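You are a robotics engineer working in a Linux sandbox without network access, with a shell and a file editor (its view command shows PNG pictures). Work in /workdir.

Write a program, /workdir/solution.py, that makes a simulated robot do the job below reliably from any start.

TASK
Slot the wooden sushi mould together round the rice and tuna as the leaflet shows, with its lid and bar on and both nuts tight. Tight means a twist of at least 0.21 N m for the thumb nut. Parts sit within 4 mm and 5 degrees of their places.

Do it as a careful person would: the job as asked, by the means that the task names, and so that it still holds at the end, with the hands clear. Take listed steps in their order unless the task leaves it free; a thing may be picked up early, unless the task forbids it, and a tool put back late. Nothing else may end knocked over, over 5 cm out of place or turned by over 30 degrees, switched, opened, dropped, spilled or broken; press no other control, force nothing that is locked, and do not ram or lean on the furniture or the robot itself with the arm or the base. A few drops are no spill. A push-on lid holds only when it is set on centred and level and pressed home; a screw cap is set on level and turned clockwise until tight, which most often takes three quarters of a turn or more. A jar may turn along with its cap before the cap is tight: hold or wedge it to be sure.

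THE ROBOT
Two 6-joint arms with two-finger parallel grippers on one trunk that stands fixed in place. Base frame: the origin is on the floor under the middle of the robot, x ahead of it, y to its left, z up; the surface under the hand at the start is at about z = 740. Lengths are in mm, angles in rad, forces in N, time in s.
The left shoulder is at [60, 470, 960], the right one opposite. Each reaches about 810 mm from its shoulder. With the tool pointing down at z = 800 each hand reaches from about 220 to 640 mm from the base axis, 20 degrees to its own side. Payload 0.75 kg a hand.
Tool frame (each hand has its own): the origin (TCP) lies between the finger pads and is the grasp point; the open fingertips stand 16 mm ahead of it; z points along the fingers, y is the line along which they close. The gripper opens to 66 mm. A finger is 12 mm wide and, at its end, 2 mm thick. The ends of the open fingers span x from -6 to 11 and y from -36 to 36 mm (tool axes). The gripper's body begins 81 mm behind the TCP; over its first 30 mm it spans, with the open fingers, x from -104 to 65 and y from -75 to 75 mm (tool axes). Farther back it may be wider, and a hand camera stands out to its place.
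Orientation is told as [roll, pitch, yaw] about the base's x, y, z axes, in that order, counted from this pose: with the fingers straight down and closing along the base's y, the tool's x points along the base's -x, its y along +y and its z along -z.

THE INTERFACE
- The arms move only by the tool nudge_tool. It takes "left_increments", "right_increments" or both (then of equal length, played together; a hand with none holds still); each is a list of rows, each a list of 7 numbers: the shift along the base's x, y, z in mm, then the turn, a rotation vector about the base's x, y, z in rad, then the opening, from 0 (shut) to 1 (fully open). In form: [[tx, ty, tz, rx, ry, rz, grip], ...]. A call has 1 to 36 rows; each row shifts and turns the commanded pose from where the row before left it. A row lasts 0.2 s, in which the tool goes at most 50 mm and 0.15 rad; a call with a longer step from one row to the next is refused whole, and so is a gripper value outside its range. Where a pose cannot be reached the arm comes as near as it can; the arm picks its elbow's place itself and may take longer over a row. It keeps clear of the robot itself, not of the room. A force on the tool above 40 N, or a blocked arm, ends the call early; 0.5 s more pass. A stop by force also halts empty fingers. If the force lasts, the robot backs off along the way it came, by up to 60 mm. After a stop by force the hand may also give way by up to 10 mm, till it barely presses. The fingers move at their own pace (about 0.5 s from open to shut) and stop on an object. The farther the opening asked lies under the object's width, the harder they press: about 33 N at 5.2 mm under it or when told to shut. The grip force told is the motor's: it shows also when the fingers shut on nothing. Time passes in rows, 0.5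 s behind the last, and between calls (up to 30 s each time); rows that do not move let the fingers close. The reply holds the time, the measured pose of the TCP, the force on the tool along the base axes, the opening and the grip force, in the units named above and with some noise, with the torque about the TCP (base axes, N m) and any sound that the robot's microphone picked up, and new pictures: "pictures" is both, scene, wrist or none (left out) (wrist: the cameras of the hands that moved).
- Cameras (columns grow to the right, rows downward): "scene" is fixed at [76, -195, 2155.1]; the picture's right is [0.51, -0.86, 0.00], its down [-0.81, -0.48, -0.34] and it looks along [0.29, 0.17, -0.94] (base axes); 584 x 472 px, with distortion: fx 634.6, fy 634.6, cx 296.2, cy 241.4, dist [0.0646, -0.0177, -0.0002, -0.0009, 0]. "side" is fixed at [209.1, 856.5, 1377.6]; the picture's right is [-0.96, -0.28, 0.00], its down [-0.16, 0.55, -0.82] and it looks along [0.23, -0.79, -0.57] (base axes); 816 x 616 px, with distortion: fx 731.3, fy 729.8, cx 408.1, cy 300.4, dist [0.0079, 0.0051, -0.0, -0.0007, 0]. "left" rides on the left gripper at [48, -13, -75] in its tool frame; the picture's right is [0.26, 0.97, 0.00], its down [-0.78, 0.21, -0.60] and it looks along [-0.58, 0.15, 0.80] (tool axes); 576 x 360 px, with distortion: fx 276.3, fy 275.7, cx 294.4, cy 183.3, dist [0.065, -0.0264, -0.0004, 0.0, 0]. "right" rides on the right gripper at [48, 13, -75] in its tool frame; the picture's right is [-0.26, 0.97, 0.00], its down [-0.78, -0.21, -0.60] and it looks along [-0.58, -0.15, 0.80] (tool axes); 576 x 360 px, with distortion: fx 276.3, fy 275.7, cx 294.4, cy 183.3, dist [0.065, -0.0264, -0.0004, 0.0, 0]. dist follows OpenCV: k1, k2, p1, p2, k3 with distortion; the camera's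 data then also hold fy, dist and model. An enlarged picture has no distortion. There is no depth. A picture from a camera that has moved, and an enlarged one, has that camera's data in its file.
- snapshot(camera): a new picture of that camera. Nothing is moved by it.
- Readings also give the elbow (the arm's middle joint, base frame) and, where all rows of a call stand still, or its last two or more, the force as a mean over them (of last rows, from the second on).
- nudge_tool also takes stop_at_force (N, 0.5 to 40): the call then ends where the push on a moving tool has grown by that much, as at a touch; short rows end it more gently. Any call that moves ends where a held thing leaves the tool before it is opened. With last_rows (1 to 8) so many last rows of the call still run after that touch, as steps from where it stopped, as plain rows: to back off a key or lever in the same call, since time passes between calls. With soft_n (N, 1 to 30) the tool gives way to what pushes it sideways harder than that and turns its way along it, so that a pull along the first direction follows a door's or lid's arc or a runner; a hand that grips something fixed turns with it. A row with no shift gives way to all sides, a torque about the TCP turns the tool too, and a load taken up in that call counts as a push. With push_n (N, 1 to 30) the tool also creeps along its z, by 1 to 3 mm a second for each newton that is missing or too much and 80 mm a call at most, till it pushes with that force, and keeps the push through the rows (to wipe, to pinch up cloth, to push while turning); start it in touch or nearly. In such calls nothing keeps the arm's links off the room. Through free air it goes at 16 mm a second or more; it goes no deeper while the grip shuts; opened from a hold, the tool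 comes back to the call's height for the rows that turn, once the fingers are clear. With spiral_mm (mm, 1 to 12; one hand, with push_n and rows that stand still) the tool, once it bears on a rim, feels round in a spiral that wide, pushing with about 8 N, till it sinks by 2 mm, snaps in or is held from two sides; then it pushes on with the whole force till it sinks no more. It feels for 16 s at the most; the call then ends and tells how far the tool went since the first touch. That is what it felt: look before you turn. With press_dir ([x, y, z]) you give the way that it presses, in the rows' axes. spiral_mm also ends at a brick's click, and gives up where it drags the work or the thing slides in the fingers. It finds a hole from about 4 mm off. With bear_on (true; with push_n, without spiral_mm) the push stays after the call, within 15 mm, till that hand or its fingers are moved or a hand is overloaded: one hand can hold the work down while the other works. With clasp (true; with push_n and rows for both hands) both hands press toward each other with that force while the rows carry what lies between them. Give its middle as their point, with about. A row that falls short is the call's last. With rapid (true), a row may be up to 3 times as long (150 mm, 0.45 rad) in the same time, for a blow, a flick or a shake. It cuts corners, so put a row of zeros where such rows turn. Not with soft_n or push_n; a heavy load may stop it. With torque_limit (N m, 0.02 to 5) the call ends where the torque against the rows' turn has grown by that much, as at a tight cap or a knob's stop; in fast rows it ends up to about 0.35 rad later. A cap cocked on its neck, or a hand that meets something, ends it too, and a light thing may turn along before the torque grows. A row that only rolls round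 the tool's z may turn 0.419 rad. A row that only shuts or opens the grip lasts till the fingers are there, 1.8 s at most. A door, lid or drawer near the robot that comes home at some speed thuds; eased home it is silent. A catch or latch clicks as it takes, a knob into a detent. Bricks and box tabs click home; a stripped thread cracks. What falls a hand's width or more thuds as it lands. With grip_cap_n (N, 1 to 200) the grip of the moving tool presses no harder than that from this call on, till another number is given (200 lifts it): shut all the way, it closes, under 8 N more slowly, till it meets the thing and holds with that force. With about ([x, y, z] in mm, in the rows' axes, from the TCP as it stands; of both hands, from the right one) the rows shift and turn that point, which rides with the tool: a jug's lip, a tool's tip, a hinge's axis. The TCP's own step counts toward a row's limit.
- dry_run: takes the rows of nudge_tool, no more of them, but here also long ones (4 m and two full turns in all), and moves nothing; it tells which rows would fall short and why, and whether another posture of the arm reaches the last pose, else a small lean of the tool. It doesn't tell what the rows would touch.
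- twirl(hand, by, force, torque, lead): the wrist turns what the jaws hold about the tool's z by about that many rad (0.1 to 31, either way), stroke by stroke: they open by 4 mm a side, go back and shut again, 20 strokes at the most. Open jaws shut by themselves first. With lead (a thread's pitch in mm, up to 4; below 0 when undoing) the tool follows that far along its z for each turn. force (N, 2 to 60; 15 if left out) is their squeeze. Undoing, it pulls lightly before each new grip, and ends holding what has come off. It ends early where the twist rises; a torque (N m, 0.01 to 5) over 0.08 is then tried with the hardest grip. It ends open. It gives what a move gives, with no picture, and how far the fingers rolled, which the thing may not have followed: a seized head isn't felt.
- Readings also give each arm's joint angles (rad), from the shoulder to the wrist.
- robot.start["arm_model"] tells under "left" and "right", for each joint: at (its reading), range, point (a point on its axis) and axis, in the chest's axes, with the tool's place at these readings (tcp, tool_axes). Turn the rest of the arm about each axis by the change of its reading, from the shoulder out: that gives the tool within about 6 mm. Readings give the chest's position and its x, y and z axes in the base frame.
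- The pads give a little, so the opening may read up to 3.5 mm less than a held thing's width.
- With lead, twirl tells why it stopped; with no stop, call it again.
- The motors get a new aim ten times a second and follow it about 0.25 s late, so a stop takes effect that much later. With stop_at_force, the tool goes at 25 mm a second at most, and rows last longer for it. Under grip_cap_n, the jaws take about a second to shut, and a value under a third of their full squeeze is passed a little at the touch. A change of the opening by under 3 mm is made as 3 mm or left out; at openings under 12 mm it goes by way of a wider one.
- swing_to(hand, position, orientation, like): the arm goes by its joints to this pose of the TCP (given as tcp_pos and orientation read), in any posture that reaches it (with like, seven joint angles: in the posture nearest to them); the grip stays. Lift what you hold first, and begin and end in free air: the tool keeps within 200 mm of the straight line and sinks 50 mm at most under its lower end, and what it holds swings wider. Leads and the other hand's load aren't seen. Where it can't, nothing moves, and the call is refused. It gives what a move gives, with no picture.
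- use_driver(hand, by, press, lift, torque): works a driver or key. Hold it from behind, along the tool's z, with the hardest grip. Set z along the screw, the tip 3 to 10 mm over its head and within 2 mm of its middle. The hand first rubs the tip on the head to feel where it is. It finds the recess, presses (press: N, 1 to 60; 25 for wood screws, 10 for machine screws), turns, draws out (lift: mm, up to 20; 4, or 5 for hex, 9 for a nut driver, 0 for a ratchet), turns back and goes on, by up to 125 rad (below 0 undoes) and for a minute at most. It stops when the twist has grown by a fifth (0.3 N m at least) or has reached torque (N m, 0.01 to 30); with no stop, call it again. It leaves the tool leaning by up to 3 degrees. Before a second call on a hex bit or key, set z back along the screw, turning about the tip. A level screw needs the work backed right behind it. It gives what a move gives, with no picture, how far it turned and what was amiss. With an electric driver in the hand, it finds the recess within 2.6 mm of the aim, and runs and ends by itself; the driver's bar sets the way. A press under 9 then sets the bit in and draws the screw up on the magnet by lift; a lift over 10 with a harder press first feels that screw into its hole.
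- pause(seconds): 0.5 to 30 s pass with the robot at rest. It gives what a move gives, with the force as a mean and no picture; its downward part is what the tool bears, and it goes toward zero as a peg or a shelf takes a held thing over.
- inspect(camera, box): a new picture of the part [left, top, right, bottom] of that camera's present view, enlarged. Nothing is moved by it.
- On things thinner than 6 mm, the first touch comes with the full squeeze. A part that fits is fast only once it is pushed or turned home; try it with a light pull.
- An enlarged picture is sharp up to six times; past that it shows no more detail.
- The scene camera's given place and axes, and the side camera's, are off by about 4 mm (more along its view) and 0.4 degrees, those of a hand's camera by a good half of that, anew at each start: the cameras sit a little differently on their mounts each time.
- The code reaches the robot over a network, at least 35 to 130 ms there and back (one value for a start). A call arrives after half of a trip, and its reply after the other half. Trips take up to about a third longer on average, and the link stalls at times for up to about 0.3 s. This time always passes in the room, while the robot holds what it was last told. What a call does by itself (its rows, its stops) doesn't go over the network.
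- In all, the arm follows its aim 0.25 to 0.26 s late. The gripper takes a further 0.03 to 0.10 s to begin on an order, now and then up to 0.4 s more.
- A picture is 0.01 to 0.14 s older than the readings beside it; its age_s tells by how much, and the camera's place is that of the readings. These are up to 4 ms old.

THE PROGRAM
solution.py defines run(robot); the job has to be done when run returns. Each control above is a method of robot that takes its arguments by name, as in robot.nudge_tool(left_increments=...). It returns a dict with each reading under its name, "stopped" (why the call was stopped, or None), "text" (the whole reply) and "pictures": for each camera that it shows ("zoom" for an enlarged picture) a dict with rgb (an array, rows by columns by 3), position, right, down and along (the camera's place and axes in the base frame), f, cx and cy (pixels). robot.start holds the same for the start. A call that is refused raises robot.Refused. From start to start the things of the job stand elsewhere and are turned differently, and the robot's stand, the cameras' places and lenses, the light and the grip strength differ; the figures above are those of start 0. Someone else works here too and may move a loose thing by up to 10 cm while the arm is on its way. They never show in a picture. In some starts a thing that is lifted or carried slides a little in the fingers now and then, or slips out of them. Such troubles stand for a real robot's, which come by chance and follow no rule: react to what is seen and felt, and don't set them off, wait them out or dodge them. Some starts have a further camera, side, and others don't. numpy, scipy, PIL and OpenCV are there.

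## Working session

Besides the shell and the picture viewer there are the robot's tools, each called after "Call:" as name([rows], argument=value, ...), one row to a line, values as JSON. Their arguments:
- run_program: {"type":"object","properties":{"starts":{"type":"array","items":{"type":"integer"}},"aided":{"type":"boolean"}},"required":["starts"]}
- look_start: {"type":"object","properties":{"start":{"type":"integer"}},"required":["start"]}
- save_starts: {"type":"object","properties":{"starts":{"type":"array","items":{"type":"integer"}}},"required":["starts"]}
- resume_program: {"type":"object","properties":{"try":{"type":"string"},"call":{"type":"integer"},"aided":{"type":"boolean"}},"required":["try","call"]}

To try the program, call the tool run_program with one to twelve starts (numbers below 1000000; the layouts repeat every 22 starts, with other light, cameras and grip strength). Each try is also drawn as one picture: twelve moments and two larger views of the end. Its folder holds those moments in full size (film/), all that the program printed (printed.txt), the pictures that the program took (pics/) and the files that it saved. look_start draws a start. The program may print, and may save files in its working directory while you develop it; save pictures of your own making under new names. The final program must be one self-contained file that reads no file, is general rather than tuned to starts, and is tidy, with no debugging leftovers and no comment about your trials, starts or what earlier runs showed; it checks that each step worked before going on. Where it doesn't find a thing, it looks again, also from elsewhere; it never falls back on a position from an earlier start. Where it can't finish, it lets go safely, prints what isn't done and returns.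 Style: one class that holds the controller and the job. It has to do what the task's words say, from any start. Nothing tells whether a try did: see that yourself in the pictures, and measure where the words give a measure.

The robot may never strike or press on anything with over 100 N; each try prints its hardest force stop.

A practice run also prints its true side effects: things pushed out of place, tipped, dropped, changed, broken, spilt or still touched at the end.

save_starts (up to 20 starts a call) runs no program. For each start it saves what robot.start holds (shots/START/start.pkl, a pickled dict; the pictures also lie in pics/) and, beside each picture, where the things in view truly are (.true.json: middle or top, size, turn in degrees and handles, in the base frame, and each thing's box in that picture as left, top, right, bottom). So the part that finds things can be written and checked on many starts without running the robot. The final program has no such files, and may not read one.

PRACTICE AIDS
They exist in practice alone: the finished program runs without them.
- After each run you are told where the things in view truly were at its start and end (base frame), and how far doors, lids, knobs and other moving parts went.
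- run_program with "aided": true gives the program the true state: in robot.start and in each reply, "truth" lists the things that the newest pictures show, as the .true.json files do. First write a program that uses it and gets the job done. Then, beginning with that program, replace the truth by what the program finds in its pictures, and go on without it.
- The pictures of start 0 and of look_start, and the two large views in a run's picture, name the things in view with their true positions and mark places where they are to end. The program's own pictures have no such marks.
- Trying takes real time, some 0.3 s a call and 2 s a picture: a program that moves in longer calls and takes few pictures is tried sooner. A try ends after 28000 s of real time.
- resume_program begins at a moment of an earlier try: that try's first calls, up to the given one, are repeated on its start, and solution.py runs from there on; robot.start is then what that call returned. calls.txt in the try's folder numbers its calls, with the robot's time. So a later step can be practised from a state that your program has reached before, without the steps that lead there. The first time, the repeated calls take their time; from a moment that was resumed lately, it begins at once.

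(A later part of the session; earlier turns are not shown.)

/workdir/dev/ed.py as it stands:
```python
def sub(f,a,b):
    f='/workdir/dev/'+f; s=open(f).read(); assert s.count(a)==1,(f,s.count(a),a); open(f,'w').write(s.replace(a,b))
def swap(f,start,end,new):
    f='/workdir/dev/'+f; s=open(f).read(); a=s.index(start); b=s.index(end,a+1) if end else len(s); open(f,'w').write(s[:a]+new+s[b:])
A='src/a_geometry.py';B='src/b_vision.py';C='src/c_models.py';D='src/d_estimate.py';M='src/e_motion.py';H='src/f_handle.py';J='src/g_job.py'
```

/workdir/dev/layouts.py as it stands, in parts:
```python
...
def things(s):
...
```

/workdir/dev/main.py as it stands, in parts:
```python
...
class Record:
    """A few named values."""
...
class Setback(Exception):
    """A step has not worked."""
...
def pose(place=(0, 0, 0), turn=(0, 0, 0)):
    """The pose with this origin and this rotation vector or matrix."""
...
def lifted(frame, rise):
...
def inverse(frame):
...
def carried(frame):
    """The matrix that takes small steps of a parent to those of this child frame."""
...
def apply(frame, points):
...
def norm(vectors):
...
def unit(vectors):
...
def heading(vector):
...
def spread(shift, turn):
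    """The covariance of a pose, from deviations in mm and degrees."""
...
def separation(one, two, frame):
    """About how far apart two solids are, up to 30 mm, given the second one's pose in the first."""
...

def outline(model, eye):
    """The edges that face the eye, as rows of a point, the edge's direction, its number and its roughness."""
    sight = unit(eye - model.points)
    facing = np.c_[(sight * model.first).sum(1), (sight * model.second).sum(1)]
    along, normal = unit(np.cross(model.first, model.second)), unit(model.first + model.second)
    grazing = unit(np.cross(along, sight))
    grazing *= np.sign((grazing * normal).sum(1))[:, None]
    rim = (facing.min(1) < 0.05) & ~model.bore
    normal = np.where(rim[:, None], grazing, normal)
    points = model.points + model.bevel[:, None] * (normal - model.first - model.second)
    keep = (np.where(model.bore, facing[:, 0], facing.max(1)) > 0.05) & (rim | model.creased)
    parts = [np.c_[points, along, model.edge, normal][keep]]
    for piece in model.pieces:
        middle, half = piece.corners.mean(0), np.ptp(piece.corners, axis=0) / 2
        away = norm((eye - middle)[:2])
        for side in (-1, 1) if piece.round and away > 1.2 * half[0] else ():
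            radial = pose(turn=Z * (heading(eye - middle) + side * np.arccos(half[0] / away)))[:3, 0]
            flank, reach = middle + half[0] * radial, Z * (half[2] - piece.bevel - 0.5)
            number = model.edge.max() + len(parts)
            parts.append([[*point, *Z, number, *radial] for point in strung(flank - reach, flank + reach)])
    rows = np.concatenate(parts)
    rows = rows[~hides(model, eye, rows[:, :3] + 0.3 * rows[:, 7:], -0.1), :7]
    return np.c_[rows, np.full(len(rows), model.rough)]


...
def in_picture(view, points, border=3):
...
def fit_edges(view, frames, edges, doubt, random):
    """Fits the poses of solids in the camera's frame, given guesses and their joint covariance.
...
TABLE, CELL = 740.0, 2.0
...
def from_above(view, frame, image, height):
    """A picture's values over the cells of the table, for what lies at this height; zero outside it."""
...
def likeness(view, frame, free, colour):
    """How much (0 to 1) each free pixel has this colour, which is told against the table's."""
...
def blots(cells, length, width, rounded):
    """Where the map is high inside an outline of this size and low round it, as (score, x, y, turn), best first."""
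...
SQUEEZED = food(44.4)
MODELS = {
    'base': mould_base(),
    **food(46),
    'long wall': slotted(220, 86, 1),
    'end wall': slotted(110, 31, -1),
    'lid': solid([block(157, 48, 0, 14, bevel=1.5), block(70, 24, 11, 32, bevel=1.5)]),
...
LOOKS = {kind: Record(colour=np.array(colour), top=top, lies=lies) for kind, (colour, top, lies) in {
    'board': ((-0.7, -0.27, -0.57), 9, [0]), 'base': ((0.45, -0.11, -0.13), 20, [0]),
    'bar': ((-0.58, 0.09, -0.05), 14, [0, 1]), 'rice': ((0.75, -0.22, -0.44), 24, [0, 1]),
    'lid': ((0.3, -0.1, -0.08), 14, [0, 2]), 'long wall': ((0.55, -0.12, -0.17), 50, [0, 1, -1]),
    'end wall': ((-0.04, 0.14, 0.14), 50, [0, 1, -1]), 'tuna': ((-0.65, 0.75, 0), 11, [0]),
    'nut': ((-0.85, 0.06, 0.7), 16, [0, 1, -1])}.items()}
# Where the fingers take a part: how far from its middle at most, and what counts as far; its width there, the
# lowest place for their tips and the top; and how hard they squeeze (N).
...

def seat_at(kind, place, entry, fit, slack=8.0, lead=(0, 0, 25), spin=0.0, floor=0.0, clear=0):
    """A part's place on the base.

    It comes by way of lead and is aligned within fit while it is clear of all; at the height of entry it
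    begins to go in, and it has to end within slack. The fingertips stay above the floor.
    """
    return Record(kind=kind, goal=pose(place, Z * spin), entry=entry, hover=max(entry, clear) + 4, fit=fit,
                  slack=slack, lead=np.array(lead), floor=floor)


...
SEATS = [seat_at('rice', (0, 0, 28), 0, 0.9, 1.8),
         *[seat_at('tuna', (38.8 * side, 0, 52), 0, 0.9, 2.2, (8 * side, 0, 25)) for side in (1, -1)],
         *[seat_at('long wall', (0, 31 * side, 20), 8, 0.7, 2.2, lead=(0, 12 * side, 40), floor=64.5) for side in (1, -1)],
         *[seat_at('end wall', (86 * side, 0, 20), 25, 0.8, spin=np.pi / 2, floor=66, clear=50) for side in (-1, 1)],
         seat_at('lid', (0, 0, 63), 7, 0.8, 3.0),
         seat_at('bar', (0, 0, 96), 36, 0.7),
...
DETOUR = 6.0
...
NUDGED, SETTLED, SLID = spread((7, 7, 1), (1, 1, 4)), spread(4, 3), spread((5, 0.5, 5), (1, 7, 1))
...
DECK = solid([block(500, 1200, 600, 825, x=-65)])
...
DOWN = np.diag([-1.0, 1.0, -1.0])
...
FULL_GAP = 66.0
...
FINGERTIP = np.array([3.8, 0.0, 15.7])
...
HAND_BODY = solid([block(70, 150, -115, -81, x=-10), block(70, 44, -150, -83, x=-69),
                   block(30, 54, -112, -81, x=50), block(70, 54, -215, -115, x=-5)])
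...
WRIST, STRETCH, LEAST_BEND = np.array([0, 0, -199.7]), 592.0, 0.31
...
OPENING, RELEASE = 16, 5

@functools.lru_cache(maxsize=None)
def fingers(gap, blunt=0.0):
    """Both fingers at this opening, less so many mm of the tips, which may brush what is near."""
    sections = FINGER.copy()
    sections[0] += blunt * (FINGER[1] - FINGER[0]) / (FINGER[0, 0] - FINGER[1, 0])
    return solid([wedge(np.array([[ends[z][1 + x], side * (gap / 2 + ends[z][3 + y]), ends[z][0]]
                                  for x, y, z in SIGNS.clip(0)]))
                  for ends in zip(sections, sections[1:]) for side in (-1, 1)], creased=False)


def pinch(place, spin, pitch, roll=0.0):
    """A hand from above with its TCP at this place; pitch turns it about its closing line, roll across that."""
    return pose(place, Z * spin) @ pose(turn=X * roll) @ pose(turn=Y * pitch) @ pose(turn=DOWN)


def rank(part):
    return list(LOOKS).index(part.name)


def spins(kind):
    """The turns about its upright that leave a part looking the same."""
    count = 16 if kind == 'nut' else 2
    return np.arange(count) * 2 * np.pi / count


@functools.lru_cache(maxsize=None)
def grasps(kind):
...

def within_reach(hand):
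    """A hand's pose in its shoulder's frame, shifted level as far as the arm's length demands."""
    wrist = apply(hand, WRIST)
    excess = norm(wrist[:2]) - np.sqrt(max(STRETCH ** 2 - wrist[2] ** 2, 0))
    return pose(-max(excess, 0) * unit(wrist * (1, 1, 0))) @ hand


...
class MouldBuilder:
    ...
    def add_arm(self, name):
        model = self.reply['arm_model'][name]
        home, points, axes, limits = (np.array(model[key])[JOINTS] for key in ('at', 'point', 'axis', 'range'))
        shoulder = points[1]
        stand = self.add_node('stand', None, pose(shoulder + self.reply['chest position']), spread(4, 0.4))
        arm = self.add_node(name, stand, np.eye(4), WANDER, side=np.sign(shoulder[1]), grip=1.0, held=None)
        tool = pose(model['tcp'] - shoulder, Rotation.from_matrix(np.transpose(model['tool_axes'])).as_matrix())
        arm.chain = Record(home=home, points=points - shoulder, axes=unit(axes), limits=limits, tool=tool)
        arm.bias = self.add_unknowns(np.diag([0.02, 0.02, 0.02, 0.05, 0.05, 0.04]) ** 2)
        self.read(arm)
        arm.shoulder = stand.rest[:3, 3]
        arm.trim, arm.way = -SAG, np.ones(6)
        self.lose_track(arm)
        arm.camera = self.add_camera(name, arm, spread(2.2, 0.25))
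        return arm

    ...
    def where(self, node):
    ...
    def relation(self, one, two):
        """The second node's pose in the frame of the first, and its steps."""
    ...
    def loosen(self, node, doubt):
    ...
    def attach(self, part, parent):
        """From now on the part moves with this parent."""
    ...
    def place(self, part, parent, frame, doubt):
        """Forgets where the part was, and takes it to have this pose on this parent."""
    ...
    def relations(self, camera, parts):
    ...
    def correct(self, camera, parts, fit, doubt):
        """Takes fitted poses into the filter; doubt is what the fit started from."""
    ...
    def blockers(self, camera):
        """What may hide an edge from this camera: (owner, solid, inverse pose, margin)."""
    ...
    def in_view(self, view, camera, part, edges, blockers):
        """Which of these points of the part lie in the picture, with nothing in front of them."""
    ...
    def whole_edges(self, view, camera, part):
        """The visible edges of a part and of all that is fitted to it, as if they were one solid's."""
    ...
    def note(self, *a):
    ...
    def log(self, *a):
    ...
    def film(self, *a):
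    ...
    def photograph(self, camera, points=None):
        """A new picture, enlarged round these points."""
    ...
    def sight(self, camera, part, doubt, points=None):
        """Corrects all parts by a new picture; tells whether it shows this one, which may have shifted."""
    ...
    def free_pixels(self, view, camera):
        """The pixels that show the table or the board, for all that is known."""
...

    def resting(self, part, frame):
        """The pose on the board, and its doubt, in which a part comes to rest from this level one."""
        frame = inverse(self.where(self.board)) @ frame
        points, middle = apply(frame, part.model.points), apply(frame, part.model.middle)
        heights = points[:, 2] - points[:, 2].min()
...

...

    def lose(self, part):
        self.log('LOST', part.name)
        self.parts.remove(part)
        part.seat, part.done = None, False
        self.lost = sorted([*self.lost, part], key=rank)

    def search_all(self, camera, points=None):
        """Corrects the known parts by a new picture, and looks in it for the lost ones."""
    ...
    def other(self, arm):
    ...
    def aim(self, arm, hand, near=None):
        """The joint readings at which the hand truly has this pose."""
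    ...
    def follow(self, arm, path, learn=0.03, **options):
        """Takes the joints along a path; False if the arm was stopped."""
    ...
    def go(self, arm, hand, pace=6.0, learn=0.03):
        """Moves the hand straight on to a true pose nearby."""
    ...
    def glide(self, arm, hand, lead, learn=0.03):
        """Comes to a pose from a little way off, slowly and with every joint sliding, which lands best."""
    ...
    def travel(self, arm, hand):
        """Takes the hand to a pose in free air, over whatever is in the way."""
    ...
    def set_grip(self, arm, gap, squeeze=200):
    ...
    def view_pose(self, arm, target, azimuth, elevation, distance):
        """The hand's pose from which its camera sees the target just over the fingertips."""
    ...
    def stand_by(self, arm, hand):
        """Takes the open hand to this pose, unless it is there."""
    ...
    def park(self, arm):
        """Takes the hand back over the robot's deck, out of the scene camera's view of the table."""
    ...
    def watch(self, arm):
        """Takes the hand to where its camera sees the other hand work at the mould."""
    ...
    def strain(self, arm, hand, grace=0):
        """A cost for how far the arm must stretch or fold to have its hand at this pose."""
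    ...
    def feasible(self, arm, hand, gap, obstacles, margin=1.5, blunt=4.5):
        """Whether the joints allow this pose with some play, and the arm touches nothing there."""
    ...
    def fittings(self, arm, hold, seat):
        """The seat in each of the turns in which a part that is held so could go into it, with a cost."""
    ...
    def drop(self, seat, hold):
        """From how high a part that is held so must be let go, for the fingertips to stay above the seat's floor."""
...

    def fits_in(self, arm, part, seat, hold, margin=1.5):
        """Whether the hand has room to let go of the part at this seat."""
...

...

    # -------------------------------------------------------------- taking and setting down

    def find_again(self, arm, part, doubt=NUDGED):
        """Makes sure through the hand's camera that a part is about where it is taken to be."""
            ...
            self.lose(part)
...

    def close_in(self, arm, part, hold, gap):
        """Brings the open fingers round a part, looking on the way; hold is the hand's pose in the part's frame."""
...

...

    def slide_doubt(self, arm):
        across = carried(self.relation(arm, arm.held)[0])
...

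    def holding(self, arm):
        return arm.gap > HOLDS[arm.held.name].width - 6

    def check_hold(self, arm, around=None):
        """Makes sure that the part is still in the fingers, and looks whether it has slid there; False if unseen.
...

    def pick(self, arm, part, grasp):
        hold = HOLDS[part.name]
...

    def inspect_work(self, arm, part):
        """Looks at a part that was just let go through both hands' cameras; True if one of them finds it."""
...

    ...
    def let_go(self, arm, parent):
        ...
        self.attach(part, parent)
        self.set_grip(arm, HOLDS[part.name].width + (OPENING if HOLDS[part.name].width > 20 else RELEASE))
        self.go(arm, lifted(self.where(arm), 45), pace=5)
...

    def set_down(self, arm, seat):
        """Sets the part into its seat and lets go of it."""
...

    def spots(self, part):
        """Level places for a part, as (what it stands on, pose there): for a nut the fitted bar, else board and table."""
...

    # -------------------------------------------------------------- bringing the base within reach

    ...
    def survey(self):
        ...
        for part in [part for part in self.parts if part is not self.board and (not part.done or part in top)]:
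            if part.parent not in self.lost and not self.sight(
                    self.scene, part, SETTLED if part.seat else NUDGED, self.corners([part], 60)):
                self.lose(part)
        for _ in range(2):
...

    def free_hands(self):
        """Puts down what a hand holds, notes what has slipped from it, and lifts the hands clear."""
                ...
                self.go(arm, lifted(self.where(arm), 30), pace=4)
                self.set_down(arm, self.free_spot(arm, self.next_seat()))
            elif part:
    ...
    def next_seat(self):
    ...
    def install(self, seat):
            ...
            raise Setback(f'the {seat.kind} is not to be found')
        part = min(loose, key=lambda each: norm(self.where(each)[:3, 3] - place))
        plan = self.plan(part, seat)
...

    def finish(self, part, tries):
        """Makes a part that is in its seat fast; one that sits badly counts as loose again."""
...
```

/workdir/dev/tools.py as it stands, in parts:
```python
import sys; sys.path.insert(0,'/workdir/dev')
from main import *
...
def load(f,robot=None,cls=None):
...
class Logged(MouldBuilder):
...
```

```bash
cd /workdir/dev && cat > /tmp/e6.py <<'E'
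import sys; sys.path.insert(0,'/workdir/dev')
from ed import *
S='src/d_search.py'
# ---- geometry
sub(A,'''def outline(model, eye):''','''def tops(model, frame, points):
    """The height of the solid, which has this pose, over each point; zero beside it."""
    found, feet = np.zeros(len(points)), apply(inverse(frame), points * (1, 1, 0))
    for piece in model.pieces:
        slope = piece.planes[:, :3] @ frame[2, :3] + 1e-9
        heights = -(feet @ piece.planes[:, :3].T + piece.planes[:, 3]) / slope
        top = heights[:, slope > 0].min(1)
        found = np.maximum(found, top * (heights[:, slope < 0].max(1) < top))
    return found


def lie(frame):
    """The quarter turns about its length (0 to 3) in which a solid with this pose lies."""
    return round(np.arctan2(frame[2, 1], frame[2, 2]) / (np.pi / 2)) % 4


def level(model, place, turn, quarters=0):
    """The pose of a solid that lies level, with the middle of its underside at this place."""
    frame = pose(turn=X * quarters * np.pi / 2) @ pose(-model.middle)
    return pose(place, Z * turn) @ lifted(frame, -apply(frame, model.box)[:, 2].min())


def outline(model, eye):''')
# ---- holds and grasps
swap(C,"# Where the fingers take a part:","def seat_at(",'''# Where the fingers take an upright part: how far from its middle at most, and what counts as far; its width
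# there, the lowest place for their tips and the top; and how hard they squeeze (N). A part that has fallen
# over is taken by its body, so far aside that the other hand can take it from there.
HOLDS = {kind: Record(**dict(zip(('reach', 'lever', 'width', 'low', 'top', 'squeeze', 'body', 'aside'), values)))
         for kind, values in {
             'rice': (30, 20, 46, 9, 24, 4, 24, 25), 'tuna': (12, 20, 46, 2.5, 11, 4, 11, 20),
             'long wall': (60, 15, 12, 40, 50, 200, 50, 40), 'end wall': (36, 7, 12, 35, 50, 200, 50, 17),
             'lid': (24, 20, 24, 19, 32, 200, 14, 50), 'bar': (120, 15, 26, 3, 14, 200, 14, 40),
             'nut': (0, 1, 30, 4, 16, 200, 16, 0)}.items()}


''')
swap(C,"@functools.lru_cache(maxsize=None)\ndef grasps(kind):","def within_reach(",'''@functools.lru_cache(maxsize=None)
def grasps(kind, quarters=0):
    """Ways to take a part that lies so: the hand's pose in its frame before and after the fingers square it."""
    hold, found = HOLDS[kind], []
    pitches, rolls = np.linspace(-0.75, 0.75, 11), (0, -0.1, 0.1, -0.2, 0.2, -0.3, 0.3, -0.45, 0.45)
    frame, width, low, top, turns = np.eye(4), hold.width, hold.low, hold.top, spins(kind)
    shifts = np.unique(np.linspace(-hold.reach, hold.reach, 9))
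    if quarters:
        width, top = np.roll((round(MODELS[kind].size[1]), hold.body), quarters).tolist()
        frame = pose(Z * hold.body / 2, -X * quarters * np.pi / 2) @ pose(-Z * top / 2)
        low, shifts, turns = max(top - 16, 3), {-hold.aside, hold.aside}, (0, np.pi)
    elif kind == 'nut':
        pitches, rolls = np.linspace(-1.5, 1.5, 21), (0,)
    for spin, pitch, roll, shift in itertools.product(turns, pitches, rolls, shifts):
        height, tips = low + 2.5 * abs(pitch) + abs(roll) * (width + OPENING) / 2, FINGERTIP
        if roll and height + abs(roll) * width / 2 > top - 2:
            continue
        if kind == 'nut' and not quarters:
            height, tips = 9.5, FINGERTIP * (min(abs(pitch) / 0.3, 1), 0, 1) - 5.5 * Z
        askew, square = (frame @ pinch((shift, 0, height), spin, pitch, each) @ pose(-tips) for each in (roll, 0))
        found.append(Record(askew=askew, square=square, pitch=pitch, roll=roll, width=width, quarters=quarters,
                            cost=4 * pitch ** 2 + 15 * abs(roll) + abs(shift) / hold.lever))
    return found


''')
sub(C,"(0.55, -0.12, -0.17), 50, [0, 1, -1]","(0.55, -0.12, -0.17), 50, [0, 1, 3]")
sub(C,"(-0.04, 0.14, 0.14), 50, [0, 1, -1]","(-0.04, 0.14, 0.14), 50, [0, 1, 3]")
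sub(C,"16, [0, 1, -1]","16, [0, 1, 3]")
sub(C,"14, [0, 2])","14, [0, 2, 1, 3])")
sub(D,"grip=1.0, held=None)","grip=1.0, held=None, grasp=None)")
# ---- search
swap(S,"    def resting(","    def lose(",'''    def restings(self, part, frame):
        """The poses on the board, with their doubts, in which a part may come to rest from about this level one."""
        frame, found = inverse(self.where(self.board)) @ frame, []
        points, middle = apply(frame, part.model.points), apply(frame, part.model.middle)
        levers, bottom = np.c_[np.ones(len(points)), (points - middle)[:, :2]], points[:, 2].min()
        under = [(each.model, self.relation(self.board, each)[0]) for each in self.parts
                 if part not in (each, each.parent) and each.parent not in self.arms]
        for shift in 8 * np.array([0 * X, X, -X, Y, -Y]):
            floor = np.max([tops(*each, points + shift) for each in under], 0) - (points[:, 2] - bottom)
            height, *slope = linprog([1, 0, 0], -levers, -floor, bounds=[(None, None), (-0.8, 0.8), (-0.8, 0.8)]).x
            step = np.r_[shift[:2] / 2, height - bottom, np.arctan([slope[1], -slope[0]]), 0]
            if all(abs(step[2] - other[2]) > 3 or norm(step[3:] - other[3:]) > 0.12 for other in found):
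                found.append(step)
                rest = pose(middle) @ pose(step[:3], step[3:]) @ pose(-middle) @ frame
                lean, across = 0.25 * norm(step[3:]) + 0.08 * bool(lie(frame)), carried(pose(-middle) @ rest)
                yield rest, across @ spread((5, 5, 0.5 + 15 * lean), np.degrees(lean) + np.array([0.5, 0.5, 4])) @ across.T

    def candidates(self, view, camera, part):
        """Level poses in which the picture's colours may show the part, likeliest first, each with a score."""
        look, frame, found = LOOKS[part.name], self.where(camera), []
        pixels = likeness(view, frame, self.free_pixels(view, camera), look.colour)
        for quarters in look.lies:
            length, width, height = part.model.size[[0, 2, 1] if quarters % 2 else [0, 1, 2]]
            cells = from_above(view, frame, pixels, (height if quarters else look.top) + 5 * (part is not self.board))
            found += [(score * (0.8 if quarters else 1), level(part.model, (x, y, TABLE), turn, quarters))
                      for score, x, y, turn in blots(cells, length, width, part.name == 'nut' and not quarters)]
        found.sort(key=lambda each: -each[0])
        self.log('  candidates', part.name, [(round(float(s), 2), f[:2, 3].round().tolist(), lie(f)) for s, f in found[:4]])
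        return [(score, frame) for score, frame in found[:6] if score > max(0.14, 0.5 * found[0][0])]

    def guesses(self, view, camera, part):
        """Where a lost part may be, as (score, parent, pose, doubt): where its colour shows, or under its last place."""
        last, places = self.where(part), self.candidates(view, camera, part)
        if part.parent:
            middle = apply(last, part.model.middle) * (1, 1, 0) + TABLE * Z
            places += [(0.15, level(part.model, middle, heading(last[:, 0]), quarters)) for quarters in LOOKS[part.name].lies]
        loaded = any(each.parent is part for each in self.parts)
        for score, frame in places:
            if part in (self.board, self.base) and frame[:3, 0] @ last[:3, 0] < 0:
                frame = frame @ pose(turn=Z * np.pi)
            if part is self.board:
                yield score, None, frame, spread((20, 20, 2), (0.2, 0.2, 3))
                continue
            for rest, doubt in self.restings(part, frame):
                yield score, self.board, rest, doubt + 16 * NUDGED * loaded

    def search(self, view, camera, part):
        """Looks for a lost part in the picture, and checks the likely places in enlarged ones."""
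        before, trials, near = (part.parent, self.relation(part.parent, part)[0], spread(0, 0)), [], None
        for score, *guess in list(self.guesses(view, camera, part)):
            self.place(part, *guess)
            frame = self.where(part)
            if not in_picture(view, apply(inverse(self.where(camera)) @ frame, part.model.middle)):
                continue
            if near is None or norm(frame[:3, 3] - near) > 30:
                near, close = frame[:3, 3], self.photograph(camera, self.corners([part], 30))
            edges = [self.whole_edges(close, camera, part)]
            whole = outline(part.model, self.relation(part, camera)[0][:3, 3])
            shown = self.in_view(close, camera, part, whole, self.blockers(camera)).mean()
            self.log('  trial', score, shown, frame[:3, 3], frame[:3, 2].round(2).tolist())
            if len(edges[0]) >= 20 and shown > (0.4 if camera is self.scene else 0.85):
                frames, steps = self.relations(camera, [part])
                doubt = steps @ self.doubt @ steps.T
                fit = fit_edges(close, frames, edges, doubt, self.random)
                self.note(close, camera, [part], frames, edges, fit)
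                trials += [(fit.support[0] + score / 3 - 0.04 * bool(lie(frame)), guess, fit, doubt)] * int(fit.support[0] > 0.54)
                if fit.support[0] > 0.68 and not lie(frame):
                    break
        if not trials:
            self.place(part, *before)
            return
        _, guess, fit, doubt = max(trials, key=lambda trial: trial[0])
        self.place(part, *guess)
        self.correct(camera, [part], fit, doubt)
        self.log('FOUND', part.name, camera.name, apply(self.where(part), part.model.middle), 'support', fit.support[0], 'up', self.where(part)[:3, 2].round(2).tolist())
        self.lost.remove(part)
        self.parts = sorted([*self.parts, part], key=rank)

''')
sub(S,'''        self.parts.remove(part)
''','''        self.attach(part, self.board)
        self.parts.remove(part)
''')
# ---- grasp choice
swap(H,"    def fits_in(","    # -------------------------------------------------------------- taking and setting down",'''    def fits_in(self, arm, part, seat, hold, width, margin=1.5):
        """Whether the hand has room to let go of the part, which it holds across this width, at this seat."""
        hand = self.where(seat.on) @ lifted(seat.goal, self.drop(seat, hold)) @ hold
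        return self.feasible(arm, hand, width + RELEASE, self.obstacles(part), margin)

    def takes(self, arm, hand, width, others, opening=OPENING):
        """Whether the fingers can shut on a part of this width with the hand at this pose, among these other things."""
        return self.strain(arm, hand) < np.inf and all(
            self.feasible(arm, hand, gap, others, blunt=2.0) for gap in (width + opening, width))

    def plan(self, part, seat):
        """The arm and grasp that take the part to its seat, or failing that, nearer to it; None if none does.

        After grasps that have failed, the choice is partly by chance.
        """
        frame, others, options = self.where(part), self.obstacles(part), []
        for arm, quarters in itertools.product(self.arms, {0, lie(frame)}):
            for grasp in grasps(part.name, quarters):
                cost = grasp.cost + self.strain(arm, frame @ grasp.askew) + part.failures * self.random.random()
                if cost < np.inf:
                    goals = [(2 * DETOUR, None)] if quarters else [(DETOUR, None), *self.fittings(arm, grasp.square, seat)]
                    options += [(cost + more, arm, grasp, goal) for more, goal in goals]
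        takes = functools.lru_cache(maxsize=None)(lambda arm, grasp: self.takes(arm, frame @ grasp.askew, grasp.width, others))
        for cost, arm, grasp, goal in sorted(options, key=lambda option: option[0]):
            if takes(arm, grasp) and (
                    self.fits_in(arm, part, goal, grasp.square, grasp.width) if goal else
                    self.meeting(arm, part, grasp.square, grasp.width, seat) if grasp.quarters else
                    abs(grasp.pitch) < 0.8 or self.free_spot(arm, part, grasp.square, grasp, seat)):
                self.log('PLAN', part.name, arm.name, 'cost', round(cost, 1), 'direct' if goal is not None else 'DETOUR', grasp.square[:3, 3], 'pitch', round(grasp.pitch, 2), 'roll', grasp.roll, 'lie', grasp.quarters)
                return arm, grasp
        return None

    def meeting(self, giver, part, hold, width, seat):
        """An upright grasp for the other hand, and the part's pose in the air for it to take over; or None."""
        taker, obstacles = self.other(giver), self.obstacles(part)
        giving = [(fingers(width + OPENING), hold), (fingers(width), hold), (HAND_BODY, hold)]
        options = [(grasp.cost + DETOUR * (not self.fittings(taker, grasp.square, seat)), grasp)
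                   for grasp in grasps(part.name) if not grasp.roll and abs(grasp.pitch) < 0.8]
        clear = (grasp for _, grasp in sorted(options, key=lambda option: option[0]) if all(
            separation(model, other, inverse(grasp.square) @ frame) > (25 if HAND_BODY in (model, other) else 6)
            for model in (fingers(grasp.width + OPENING), HAND_BODY) for other, frame in giving))
        for grasp in itertools.islice(clear, 4):
            ways = np.array([hold[:3, 2] - grasp.square[:3, 2], hold[:3, 2] + grasp.square[:3, 2] + 0.01 * X])
            turn = Rotation.align_vectors([-Y * giver.side, -Z], unit(ways))[0].as_matrix()
            for scatter in np.linspace(0, 1, 25):
                step = scatter * self.random.standard_normal(6) * (40, 40, 20, 0.4, 0.4, 0.4)
                frame = pose((360, 0, 960) + step[:3], step[3:]) @ pose(turn=turn) @ pose(-grasp.square[:3, 3])
                if all(self.strain(arm, hand) < 1 and self.feasible(arm, hand, 50, obstacles, 20) for arm, hand in (
                        (giver, frame @ hold), (taker, frame @ grasp.square), (taker, frame @ grasp.square @ pose(-90 * Z)))):
                    return grasp, frame
        return None

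    def skim(self, place):
        """The place for the fingertips just over the board or the table here."""
        ring = place + 7 * np.c_[np.cos(spins('nut')), np.sin(spins('nut')), np.zeros(16)]
        board = self.where(self.board)
        return place * (1, 1, 0) + Z * (max(tops(self.board.model, board, ring).max(), board[2, 3]) + 3)

    def shifted(self, part, shift):
        """Where the part comes to rest, and the doubt of that, if it is pushed by this much."""
        frame = pose(shift) @ self.where(part)
        return next(self.restings(part, level(part.model, apply(frame, part.model.middle), heading(frame[:, 0]), lie(frame))))

    def shoves(self, part):
        """Ways to push a part through its middle to where it can be taken: an arm, its hand's poses, and the shift."""
        frame, model, others = self.where(part), part.model, self.obstacles(part)
        # A part that leans on the board's edge slides up on to it.
        walls = self.obstacles(part, self.board) if np.abs(frame[2, :3]).max() < 0.995 else others
        plain = [grasp for grasp in grasps(part.name, lie(frame)) if not grasp.roll and abs(grasp.pitch) < 0.7]
        plain = self.random.permutation(plain)[:16]
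        for length, turn in itertools.product((35, 55, 75), self.random.permutation(72) * np.pi / 36):
            way = pose(turn=Z * turn)[:3, 0]
            along = np.abs(way @ frame[:3, :3])
            face = np.argmax(along / model.size)
            if along[face] < 0.88 and part.name != 'nut' or any(
                    separation(model, other, inverse(pose(way * length * share) @ frame) @ place) < -1.5
                    for share in (0.3, 1) for other, place in walls):
                continue
            end = self.where(self.board) @ self.shifted(part, way * length)[0]
            if not any(self.strain(arm, end @ grasp.askew) < 5 and self.takes(arm, end @ grasp.askew, grasp.width, others, OPENING + 6)
                       for grasp in plain for arm in self.arms):
                continue
            rear = apply(frame, model.middle) - way * model.size[face] / along[face] / 2
            for pitch, spin, arm, run in itertools.product((0, 0.3, -0.3, 0.6, -0.6), spins('nut')[::4], self.arms, (12, 20, 30)):
                def hand(gone):
                    return pinch(self.skim(rear + way * (gone - run)), turn + spin, pitch) @ pose(-FINGERTIP)

                if all(self.strain(arm, hand(gone)) < 5 and self.feasible(arm, hand(gone), 0, near, margin, 2.0)
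                       for gone, near, margin in ((0, others, 1.5), (0, [(model, frame)], 5), (length + 8, others, 1.5))):
                    yield arm, [hand(gone) for gone in np.arange(0, length + 9, 2.5)], way * length

    def shove(self, part):
        """Pushes a part that no hand can take to where one can."""
        arm, hands, shift = next(self.shoves(part), (None,) * 3)
        if arm is None or part.parent is not self.board:
            raise Setback(f'no hand can take the {part.name}')
        self.log('SHOVE', part.name, arm.name, hands[0][:3, 3], hands[0][:3, 2], shift)
        back = inverse(self.where(part))
        self.watch(self.other(arm))
        self.close_in(arm, part, back @ hands[0], 0)
        self.follow(arm, [self.aim(arm, self.where(part) @ back @ hand, arm.target) for hand in hands], 0.005)
        self.go(arm, pose(8 * Z - 8 * unit(shift)) @ self.where(arm), pace=4)
        self.go(arm, lifted(self.where(arm), 60))
        self.place(part, self.board, *self.shifted(part, shift))
        self.set_grip(arm, FULL_GAP)
        self.find_again(arm, part, 4 * NUDGED)

''')
swap(H,"    def close_in(","    def slide_doubt(",'''    def close_in(self, arm, part, hold, gap, back=Z):
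        """Brings the open fingers round a part, looking on the way; hold is the hand's pose in the part's frame."""
        def hand(away=0):
            return pose(back * away) @ self.where(part) @ hold

        self.set_grip(arm, FULL_GAP)
        self.travel(arm, hand(90))
        self.find_again(arm, part)
        if self.strain(arm, hand(), 6) == np.inf or not self.feasible(arm, hand(), gap, self.obstacles(), -1):
            raise Setback(f'the {part.name} has to be taken another way')
        self.set_grip(arm, gap)
        self.go(arm, hand(50), pace=12)
        self.glide(arm, hand(25), 25 * back)
        self.find_again(arm, part)
        for attempt in range(6):
            self.glide(arm, hand(), 25 * back, learn=0.006)
            self.find_again(arm, part)
            miss = np.abs((self.where(arm) - hand())[:3, 3])
            self.log('  close_in', (self.where(arm) - hand())[:3, 3])
            if (miss < np.array([1.5, 1.5, 0.8]) * (1 + attempt / 4)).all():
                return
            if attempt and miss[2] > 5:
                break
        raise Setback(f'the fingers do not get round the {part.name}')

''')
sub(H,"return arm.gap > HOLDS[arm.held.name].width - 6","return arm.gap > arm.grasp.width - 6")
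swap(H,"    def pick(","    def inspect_work(",'''    def grip(self, arm, part, grasp, back=Z):
        """Shuts the fingers on a part, coming from this side."""
        self.close_in(arm, part, grasp.askew, grasp.width + OPENING, back)
        self.set_grip(arm, 0, HOLDS[part.name].squeeze)
        if not -6 < arm.gap - grasp.width < 4:
            raise Setback(f'the fingers have missed the {part.name}')
        arm.held, arm.grasp, part.seat = part, grasp, None
        part.model = part.model if grasp.quarters else SQUEEZED.get(part.name, part.model)
        self.attach(part, arm)
        # The fingers bring the part into their middle and square it.
        line = part.rest[:3, :3] @ grasp.square[:3, 1]
        square = Rotation.align_vectors([Y], [line])[0].as_matrix()
        part.rest = pose(FINGERTIP, square) @ pose(-FINGERTIP) @ part.rest
        part.rest[1, 3] -= apply(part.rest, grasp.square[:3, 3])[1]
        across = carried(part.rest)
        self.loosen(part, across @ spread(0.6, (0.8, 0.8, 0.5)) @ across.T * (1 + 30 * abs(grasp.roll)) ** 2)

    def pick(self, arm, part, grasp):
        self.grip(arm, part, grasp)
        self.go(arm, lifted(self.where(arm), 35), pace=5)
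        self.check_hold(arm)
        self.look(arm.camera)

    def hand_over(self, giver, seat):
        """Has the other hand take a part that had fallen over by its top, and returns that hand."""
        part, taker, hold = giver.held, self.other(giver), self.relation(giver.held, giver)[0]
        grasp, frame = self.meeting(giver, part, hold, giver.grasp.width, seat) or (None, None)
        if not grasp:
            raise Setback(f'the other hand cannot take the {part.name}')
        self.log('HANDOVER', grasp.square[:3, 3], round(grasp.pitch, 2), (frame @ hold)[:3, 2:].T, (frame @ grasp.square)[:3, 2:].T)
        self.park(taker)
        self.travel(giver, frame @ hold)
        self.loosen(part, self.slide_doubt(giver) / 50)
        self.check_hold(giver)
        try:
            self.grip(taker, part, grasp, -(frame @ grasp.square)[:3, 2])
        finally:
            self.film(part)
            free, width = (giver, giver.grasp.width) if taker.held else (taker, grasp.width)
            free.held = None
            self.set_grip(free, width + OPENING)
            self.go(free, self.where(free) @ pose(-70 * Z), pace=5)
        self.check_hold(taker)
        self.park(giver)
        self.watch(giver)
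        return taker

''')
sub(H,"self.set_grip(arm, HOLDS[part.name].width + (OPENING if HOLDS[part.name].width > 20 else RELEASE))","self.set_grip(arm, arm.grasp.width + (OPENING if arm.grasp.width > 20 else RELEASE))")
swap(H,"    def spots(","    # -------------------------------------------------------------- bringing the base",'''    def spots(self, part, quarters):
        """Level places for a part, as (what it stands on, pose there): for a nut the fitted bar, else board and table."""
        turns = [level(part.model, (0, 0, 0), turn, quarters) for turn in spins('nut')]
        for bar in self.parts:
            if (bar.name, part.name, quarters) == ('bar', 'nut', 0) and bar.done:
                return [(bar, pose((x, 0, bar.model.high[2])) @ turn) for x in range(-60, 61, 20) for turn in turns]
        found, edge = [], self.board.model.high
        for x, y, turn in itertools.product(range(-500, 501, 25), range(-250, 126, 25), turns):
            corners = np.abs(apply(turn, part.model.box) + (x, y, 0))[:, :2]
            if (corners < edge[:2] - 8).all() or (corners > edge[:2] + 20).all(0).any():
                found.append((self.board, pose((x, y, edge[2] * (corners < edge[:2]).all())) @ turn))
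        return found

    def free_spot(self, arm, part, hold, grasp, seat):
        """A seat for putting down a part that is held so, from where a hand can take it on well to this one; or None."""
        above, options = lifted(self.where(self.base) @ seat.goal, seat.hover) @ pose(turn=DOWN), []
        next_arm = min(self.arms, key=lambda each: norm(apply(above, WRIST) - each.shoulder) - 70 * (each is arm))
        spots, now = self.spots(part, grasp.quarters), self.where(part) @ hold
        on, under = spots[0][0], self.where(spots[0][0])
        for _, goal in spots:
            hand, again = under @ goal @ hold, pose((under @ goal)[:3, 3], DOWN)
            options.append((self.strain(arm, hand) + 2 * self.strain(next_arm, again, 150)
                            + norm(hand[:3, 3] - now[:3, 3]) / 100 + (1 - hand[:3, 1] @ now[:3, 1]), goal))
        others = [(each.model, self.where(each)) for each in self.parts if each not in (part, self.board, on)]
        others += [(DECK, np.eye(4)), *self.clips]
        for cost, goal in sorted(options, key=lambda option: option[0]):
            back, room = inverse(under @ goal), 22 if on is self.board else 10
            spot = Record(on=on, goal=goal, step=None, entry=0, hover=8, lead=25 * Z, fit=room / 4, floor=0)
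            if (cost < np.inf and all(separation(part.model, model, back @ frame) > room for model, frame in others)
                    and self.fits_in(arm, part, spot, hold, grasp.width)):
                self.log('  spot', (under @ goal)[:3, 3], cost)
                return spot
        return None

    def put_aside(self, arm, seat):
        """Puts the held part down where a hand can take it on well to this seat."""
        spot = self.free_spot(arm, arm.held, self.relation(arm.held, arm)[0], arm.grasp, seat)
        if not spot:
            raise Setback(f'there is no room to put the {arm.held.name} down')
        self.set_down(arm, spot)

    def deliver(self, arm, seat):
        """Sets the held part into the seat, turned the way that suits the hand's hold, or aside if no way does."""
        hold = self.relation(arm.held, arm)[0]
        for _, turned in sorted(self.fittings(arm, hold, seat), key=lambda option: option[0]):
            if self.fits_in(arm, arm.held, turned, hold, arm.grasp.width, -2):
                return self.set_down(arm, turned)
        return self.put_aside(arm, seat)

''')
sub(J,"self.set_down(arm, self.free_spot(arm, self.next_seat()))","self.put_aside(arm, self.next_seat())")
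swap(J,"        part = min(loose, key=","    def finish(",'''        part = min(loose, key=lambda each: norm(self.where(each)[:3, 3] - place) + 300 * each.failures)
        if lie(self.where(part)):
            self.look_closely(part)
        plan = self.plan(part, seat)
        part.failures += 1
        if not plan:
            self.shove(part)
            return
        arm, grasp = plan
        self.watch(self.other(arm))
        self.pick(arm, part, grasp)
        part.failures = 0
        self.deliver(self.hand_over(arm, seat) if grasp.quarters else arm, seat)

''')
sub(J,'''    def free_hands(self):''','''    def look_closely(self, part):
        """Finds a part anew from near by, which tells on which side it lies."""
        middle = apply(self.where(part), part.model.middle)
        arm = min(self.arms, key=lambda each: norm(middle - each.shoulder))
        self.watch(self.other(arm))
        self.stand_by(arm, self.view_pose(arm, middle, heading(arm.shoulder - middle), 1.0, 230 + part.model.size[0] / 2))
        self.lose(part)
        self.search_all(arm.camera)
        if part in self.lost:
            raise Setback(f'the {part.name} is not where it was')

    def free_hands(self):''')
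sub(J,'''            if part.parent not in self.lost and not self.sight(
                    self.scene, part, SETTLED if part.seat else NUDGED, self.corners([part], 60)):
                self.lose(part)''','''            if part.parent not in self.lost and not self.sight(
                    self.scene, part, SETTLED if part.seat else NUDGED, self.corners([part], 60)):
                self.lose(part)''')
E
python /tmp/e6.py && python build.py && grep -n "resting(\|fitting(\|free_spot(\|fits_in(" main.py | cut -c1-150 && cat > /tmp/q6.py <<'E'
import sys; sys.path.insert(0,'/workdir/dev')
from tools import *
import glob,os; os.chdir('/tmp')
Logged.log=lambda s,*a: print('   ',*a)
for run,kind,seat in (('028_start2','nut',9),('028_start6','tuna',2),('028_start9','nut',10),('027_start2','tuna',2)):
    f=sorted(glob.glob(f'/workdir/runs/{run}/state/setback[2-4].pkl'))[-1]
    b,e=load(f)
    for p in b.parts: p.failures=0
    for p in b.kind(kind):
        if p.seat: continue
        t0=time.time(); print(run,kind,apply(b.where(p),p.model.middle),lie(b.where(p)))
        r=b.plan(p,SEATS[seat]); print('  plan',bool(r),round(time.time()-t0,1))
        t0=time.time(); r=next(b.shoves(p),None)
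        print('  shove',r and (r[0].name,r[1][0][:3,3],r[1][-1][:3,3],r[1][0][:3,2],r[2]),round(time.time()-t0,1))
E
OMP_NUM_THREADS=1 python /tmp/q6.py
```

```text
1152:    def fits_in(self, arm, part, seat, hold, width, margin=1.5):
1177:                    self.fits_in(arm, part, goal, grasp.square, grasp.width) if goal else
1179:                    abs(grasp.pitch) < 0.8 or self.free_spot(arm, part, grasp.square, grasp, seat)):
1513:    def free_spot(self, arm, part, hold, grasp, seat):
1529:                    and self.fits_in(arm, part, spot, hold, grasp.width)):
1536:        spot = self.free_spot(arm, arm.held, self.relation(arm.held, arm)[0], arm.grasp, seat)
1545:            if self.fits_in(arm, arm.held, turned, hold, arm.grasp.width, -2):
028_start2 nut [ 505.9 -381.8  758. ] 0
    PLAN nut right cost 0.0 direct [ 0.   0.  19.7] pitch 0.0 roll 0 lie 0
  plan True 0.1Traceback (most recent call last):
  File "/tmp/q6.py", line 13, in <module>
    t0=time.time(); r=next(b.shoves(p),None)
                      ~~~~^^^^^^^^^^^^^^^^^^
  File "/workdir/dev/main.py", line 1230, in shoves
    end = self.where(self.board) @ self.shifted(part, way * length)[0]
                                   ~~~~~~~~~~~~^^^^^^^^^^^^^^^^^^^^
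TypeError: 'int' object is not callable
```

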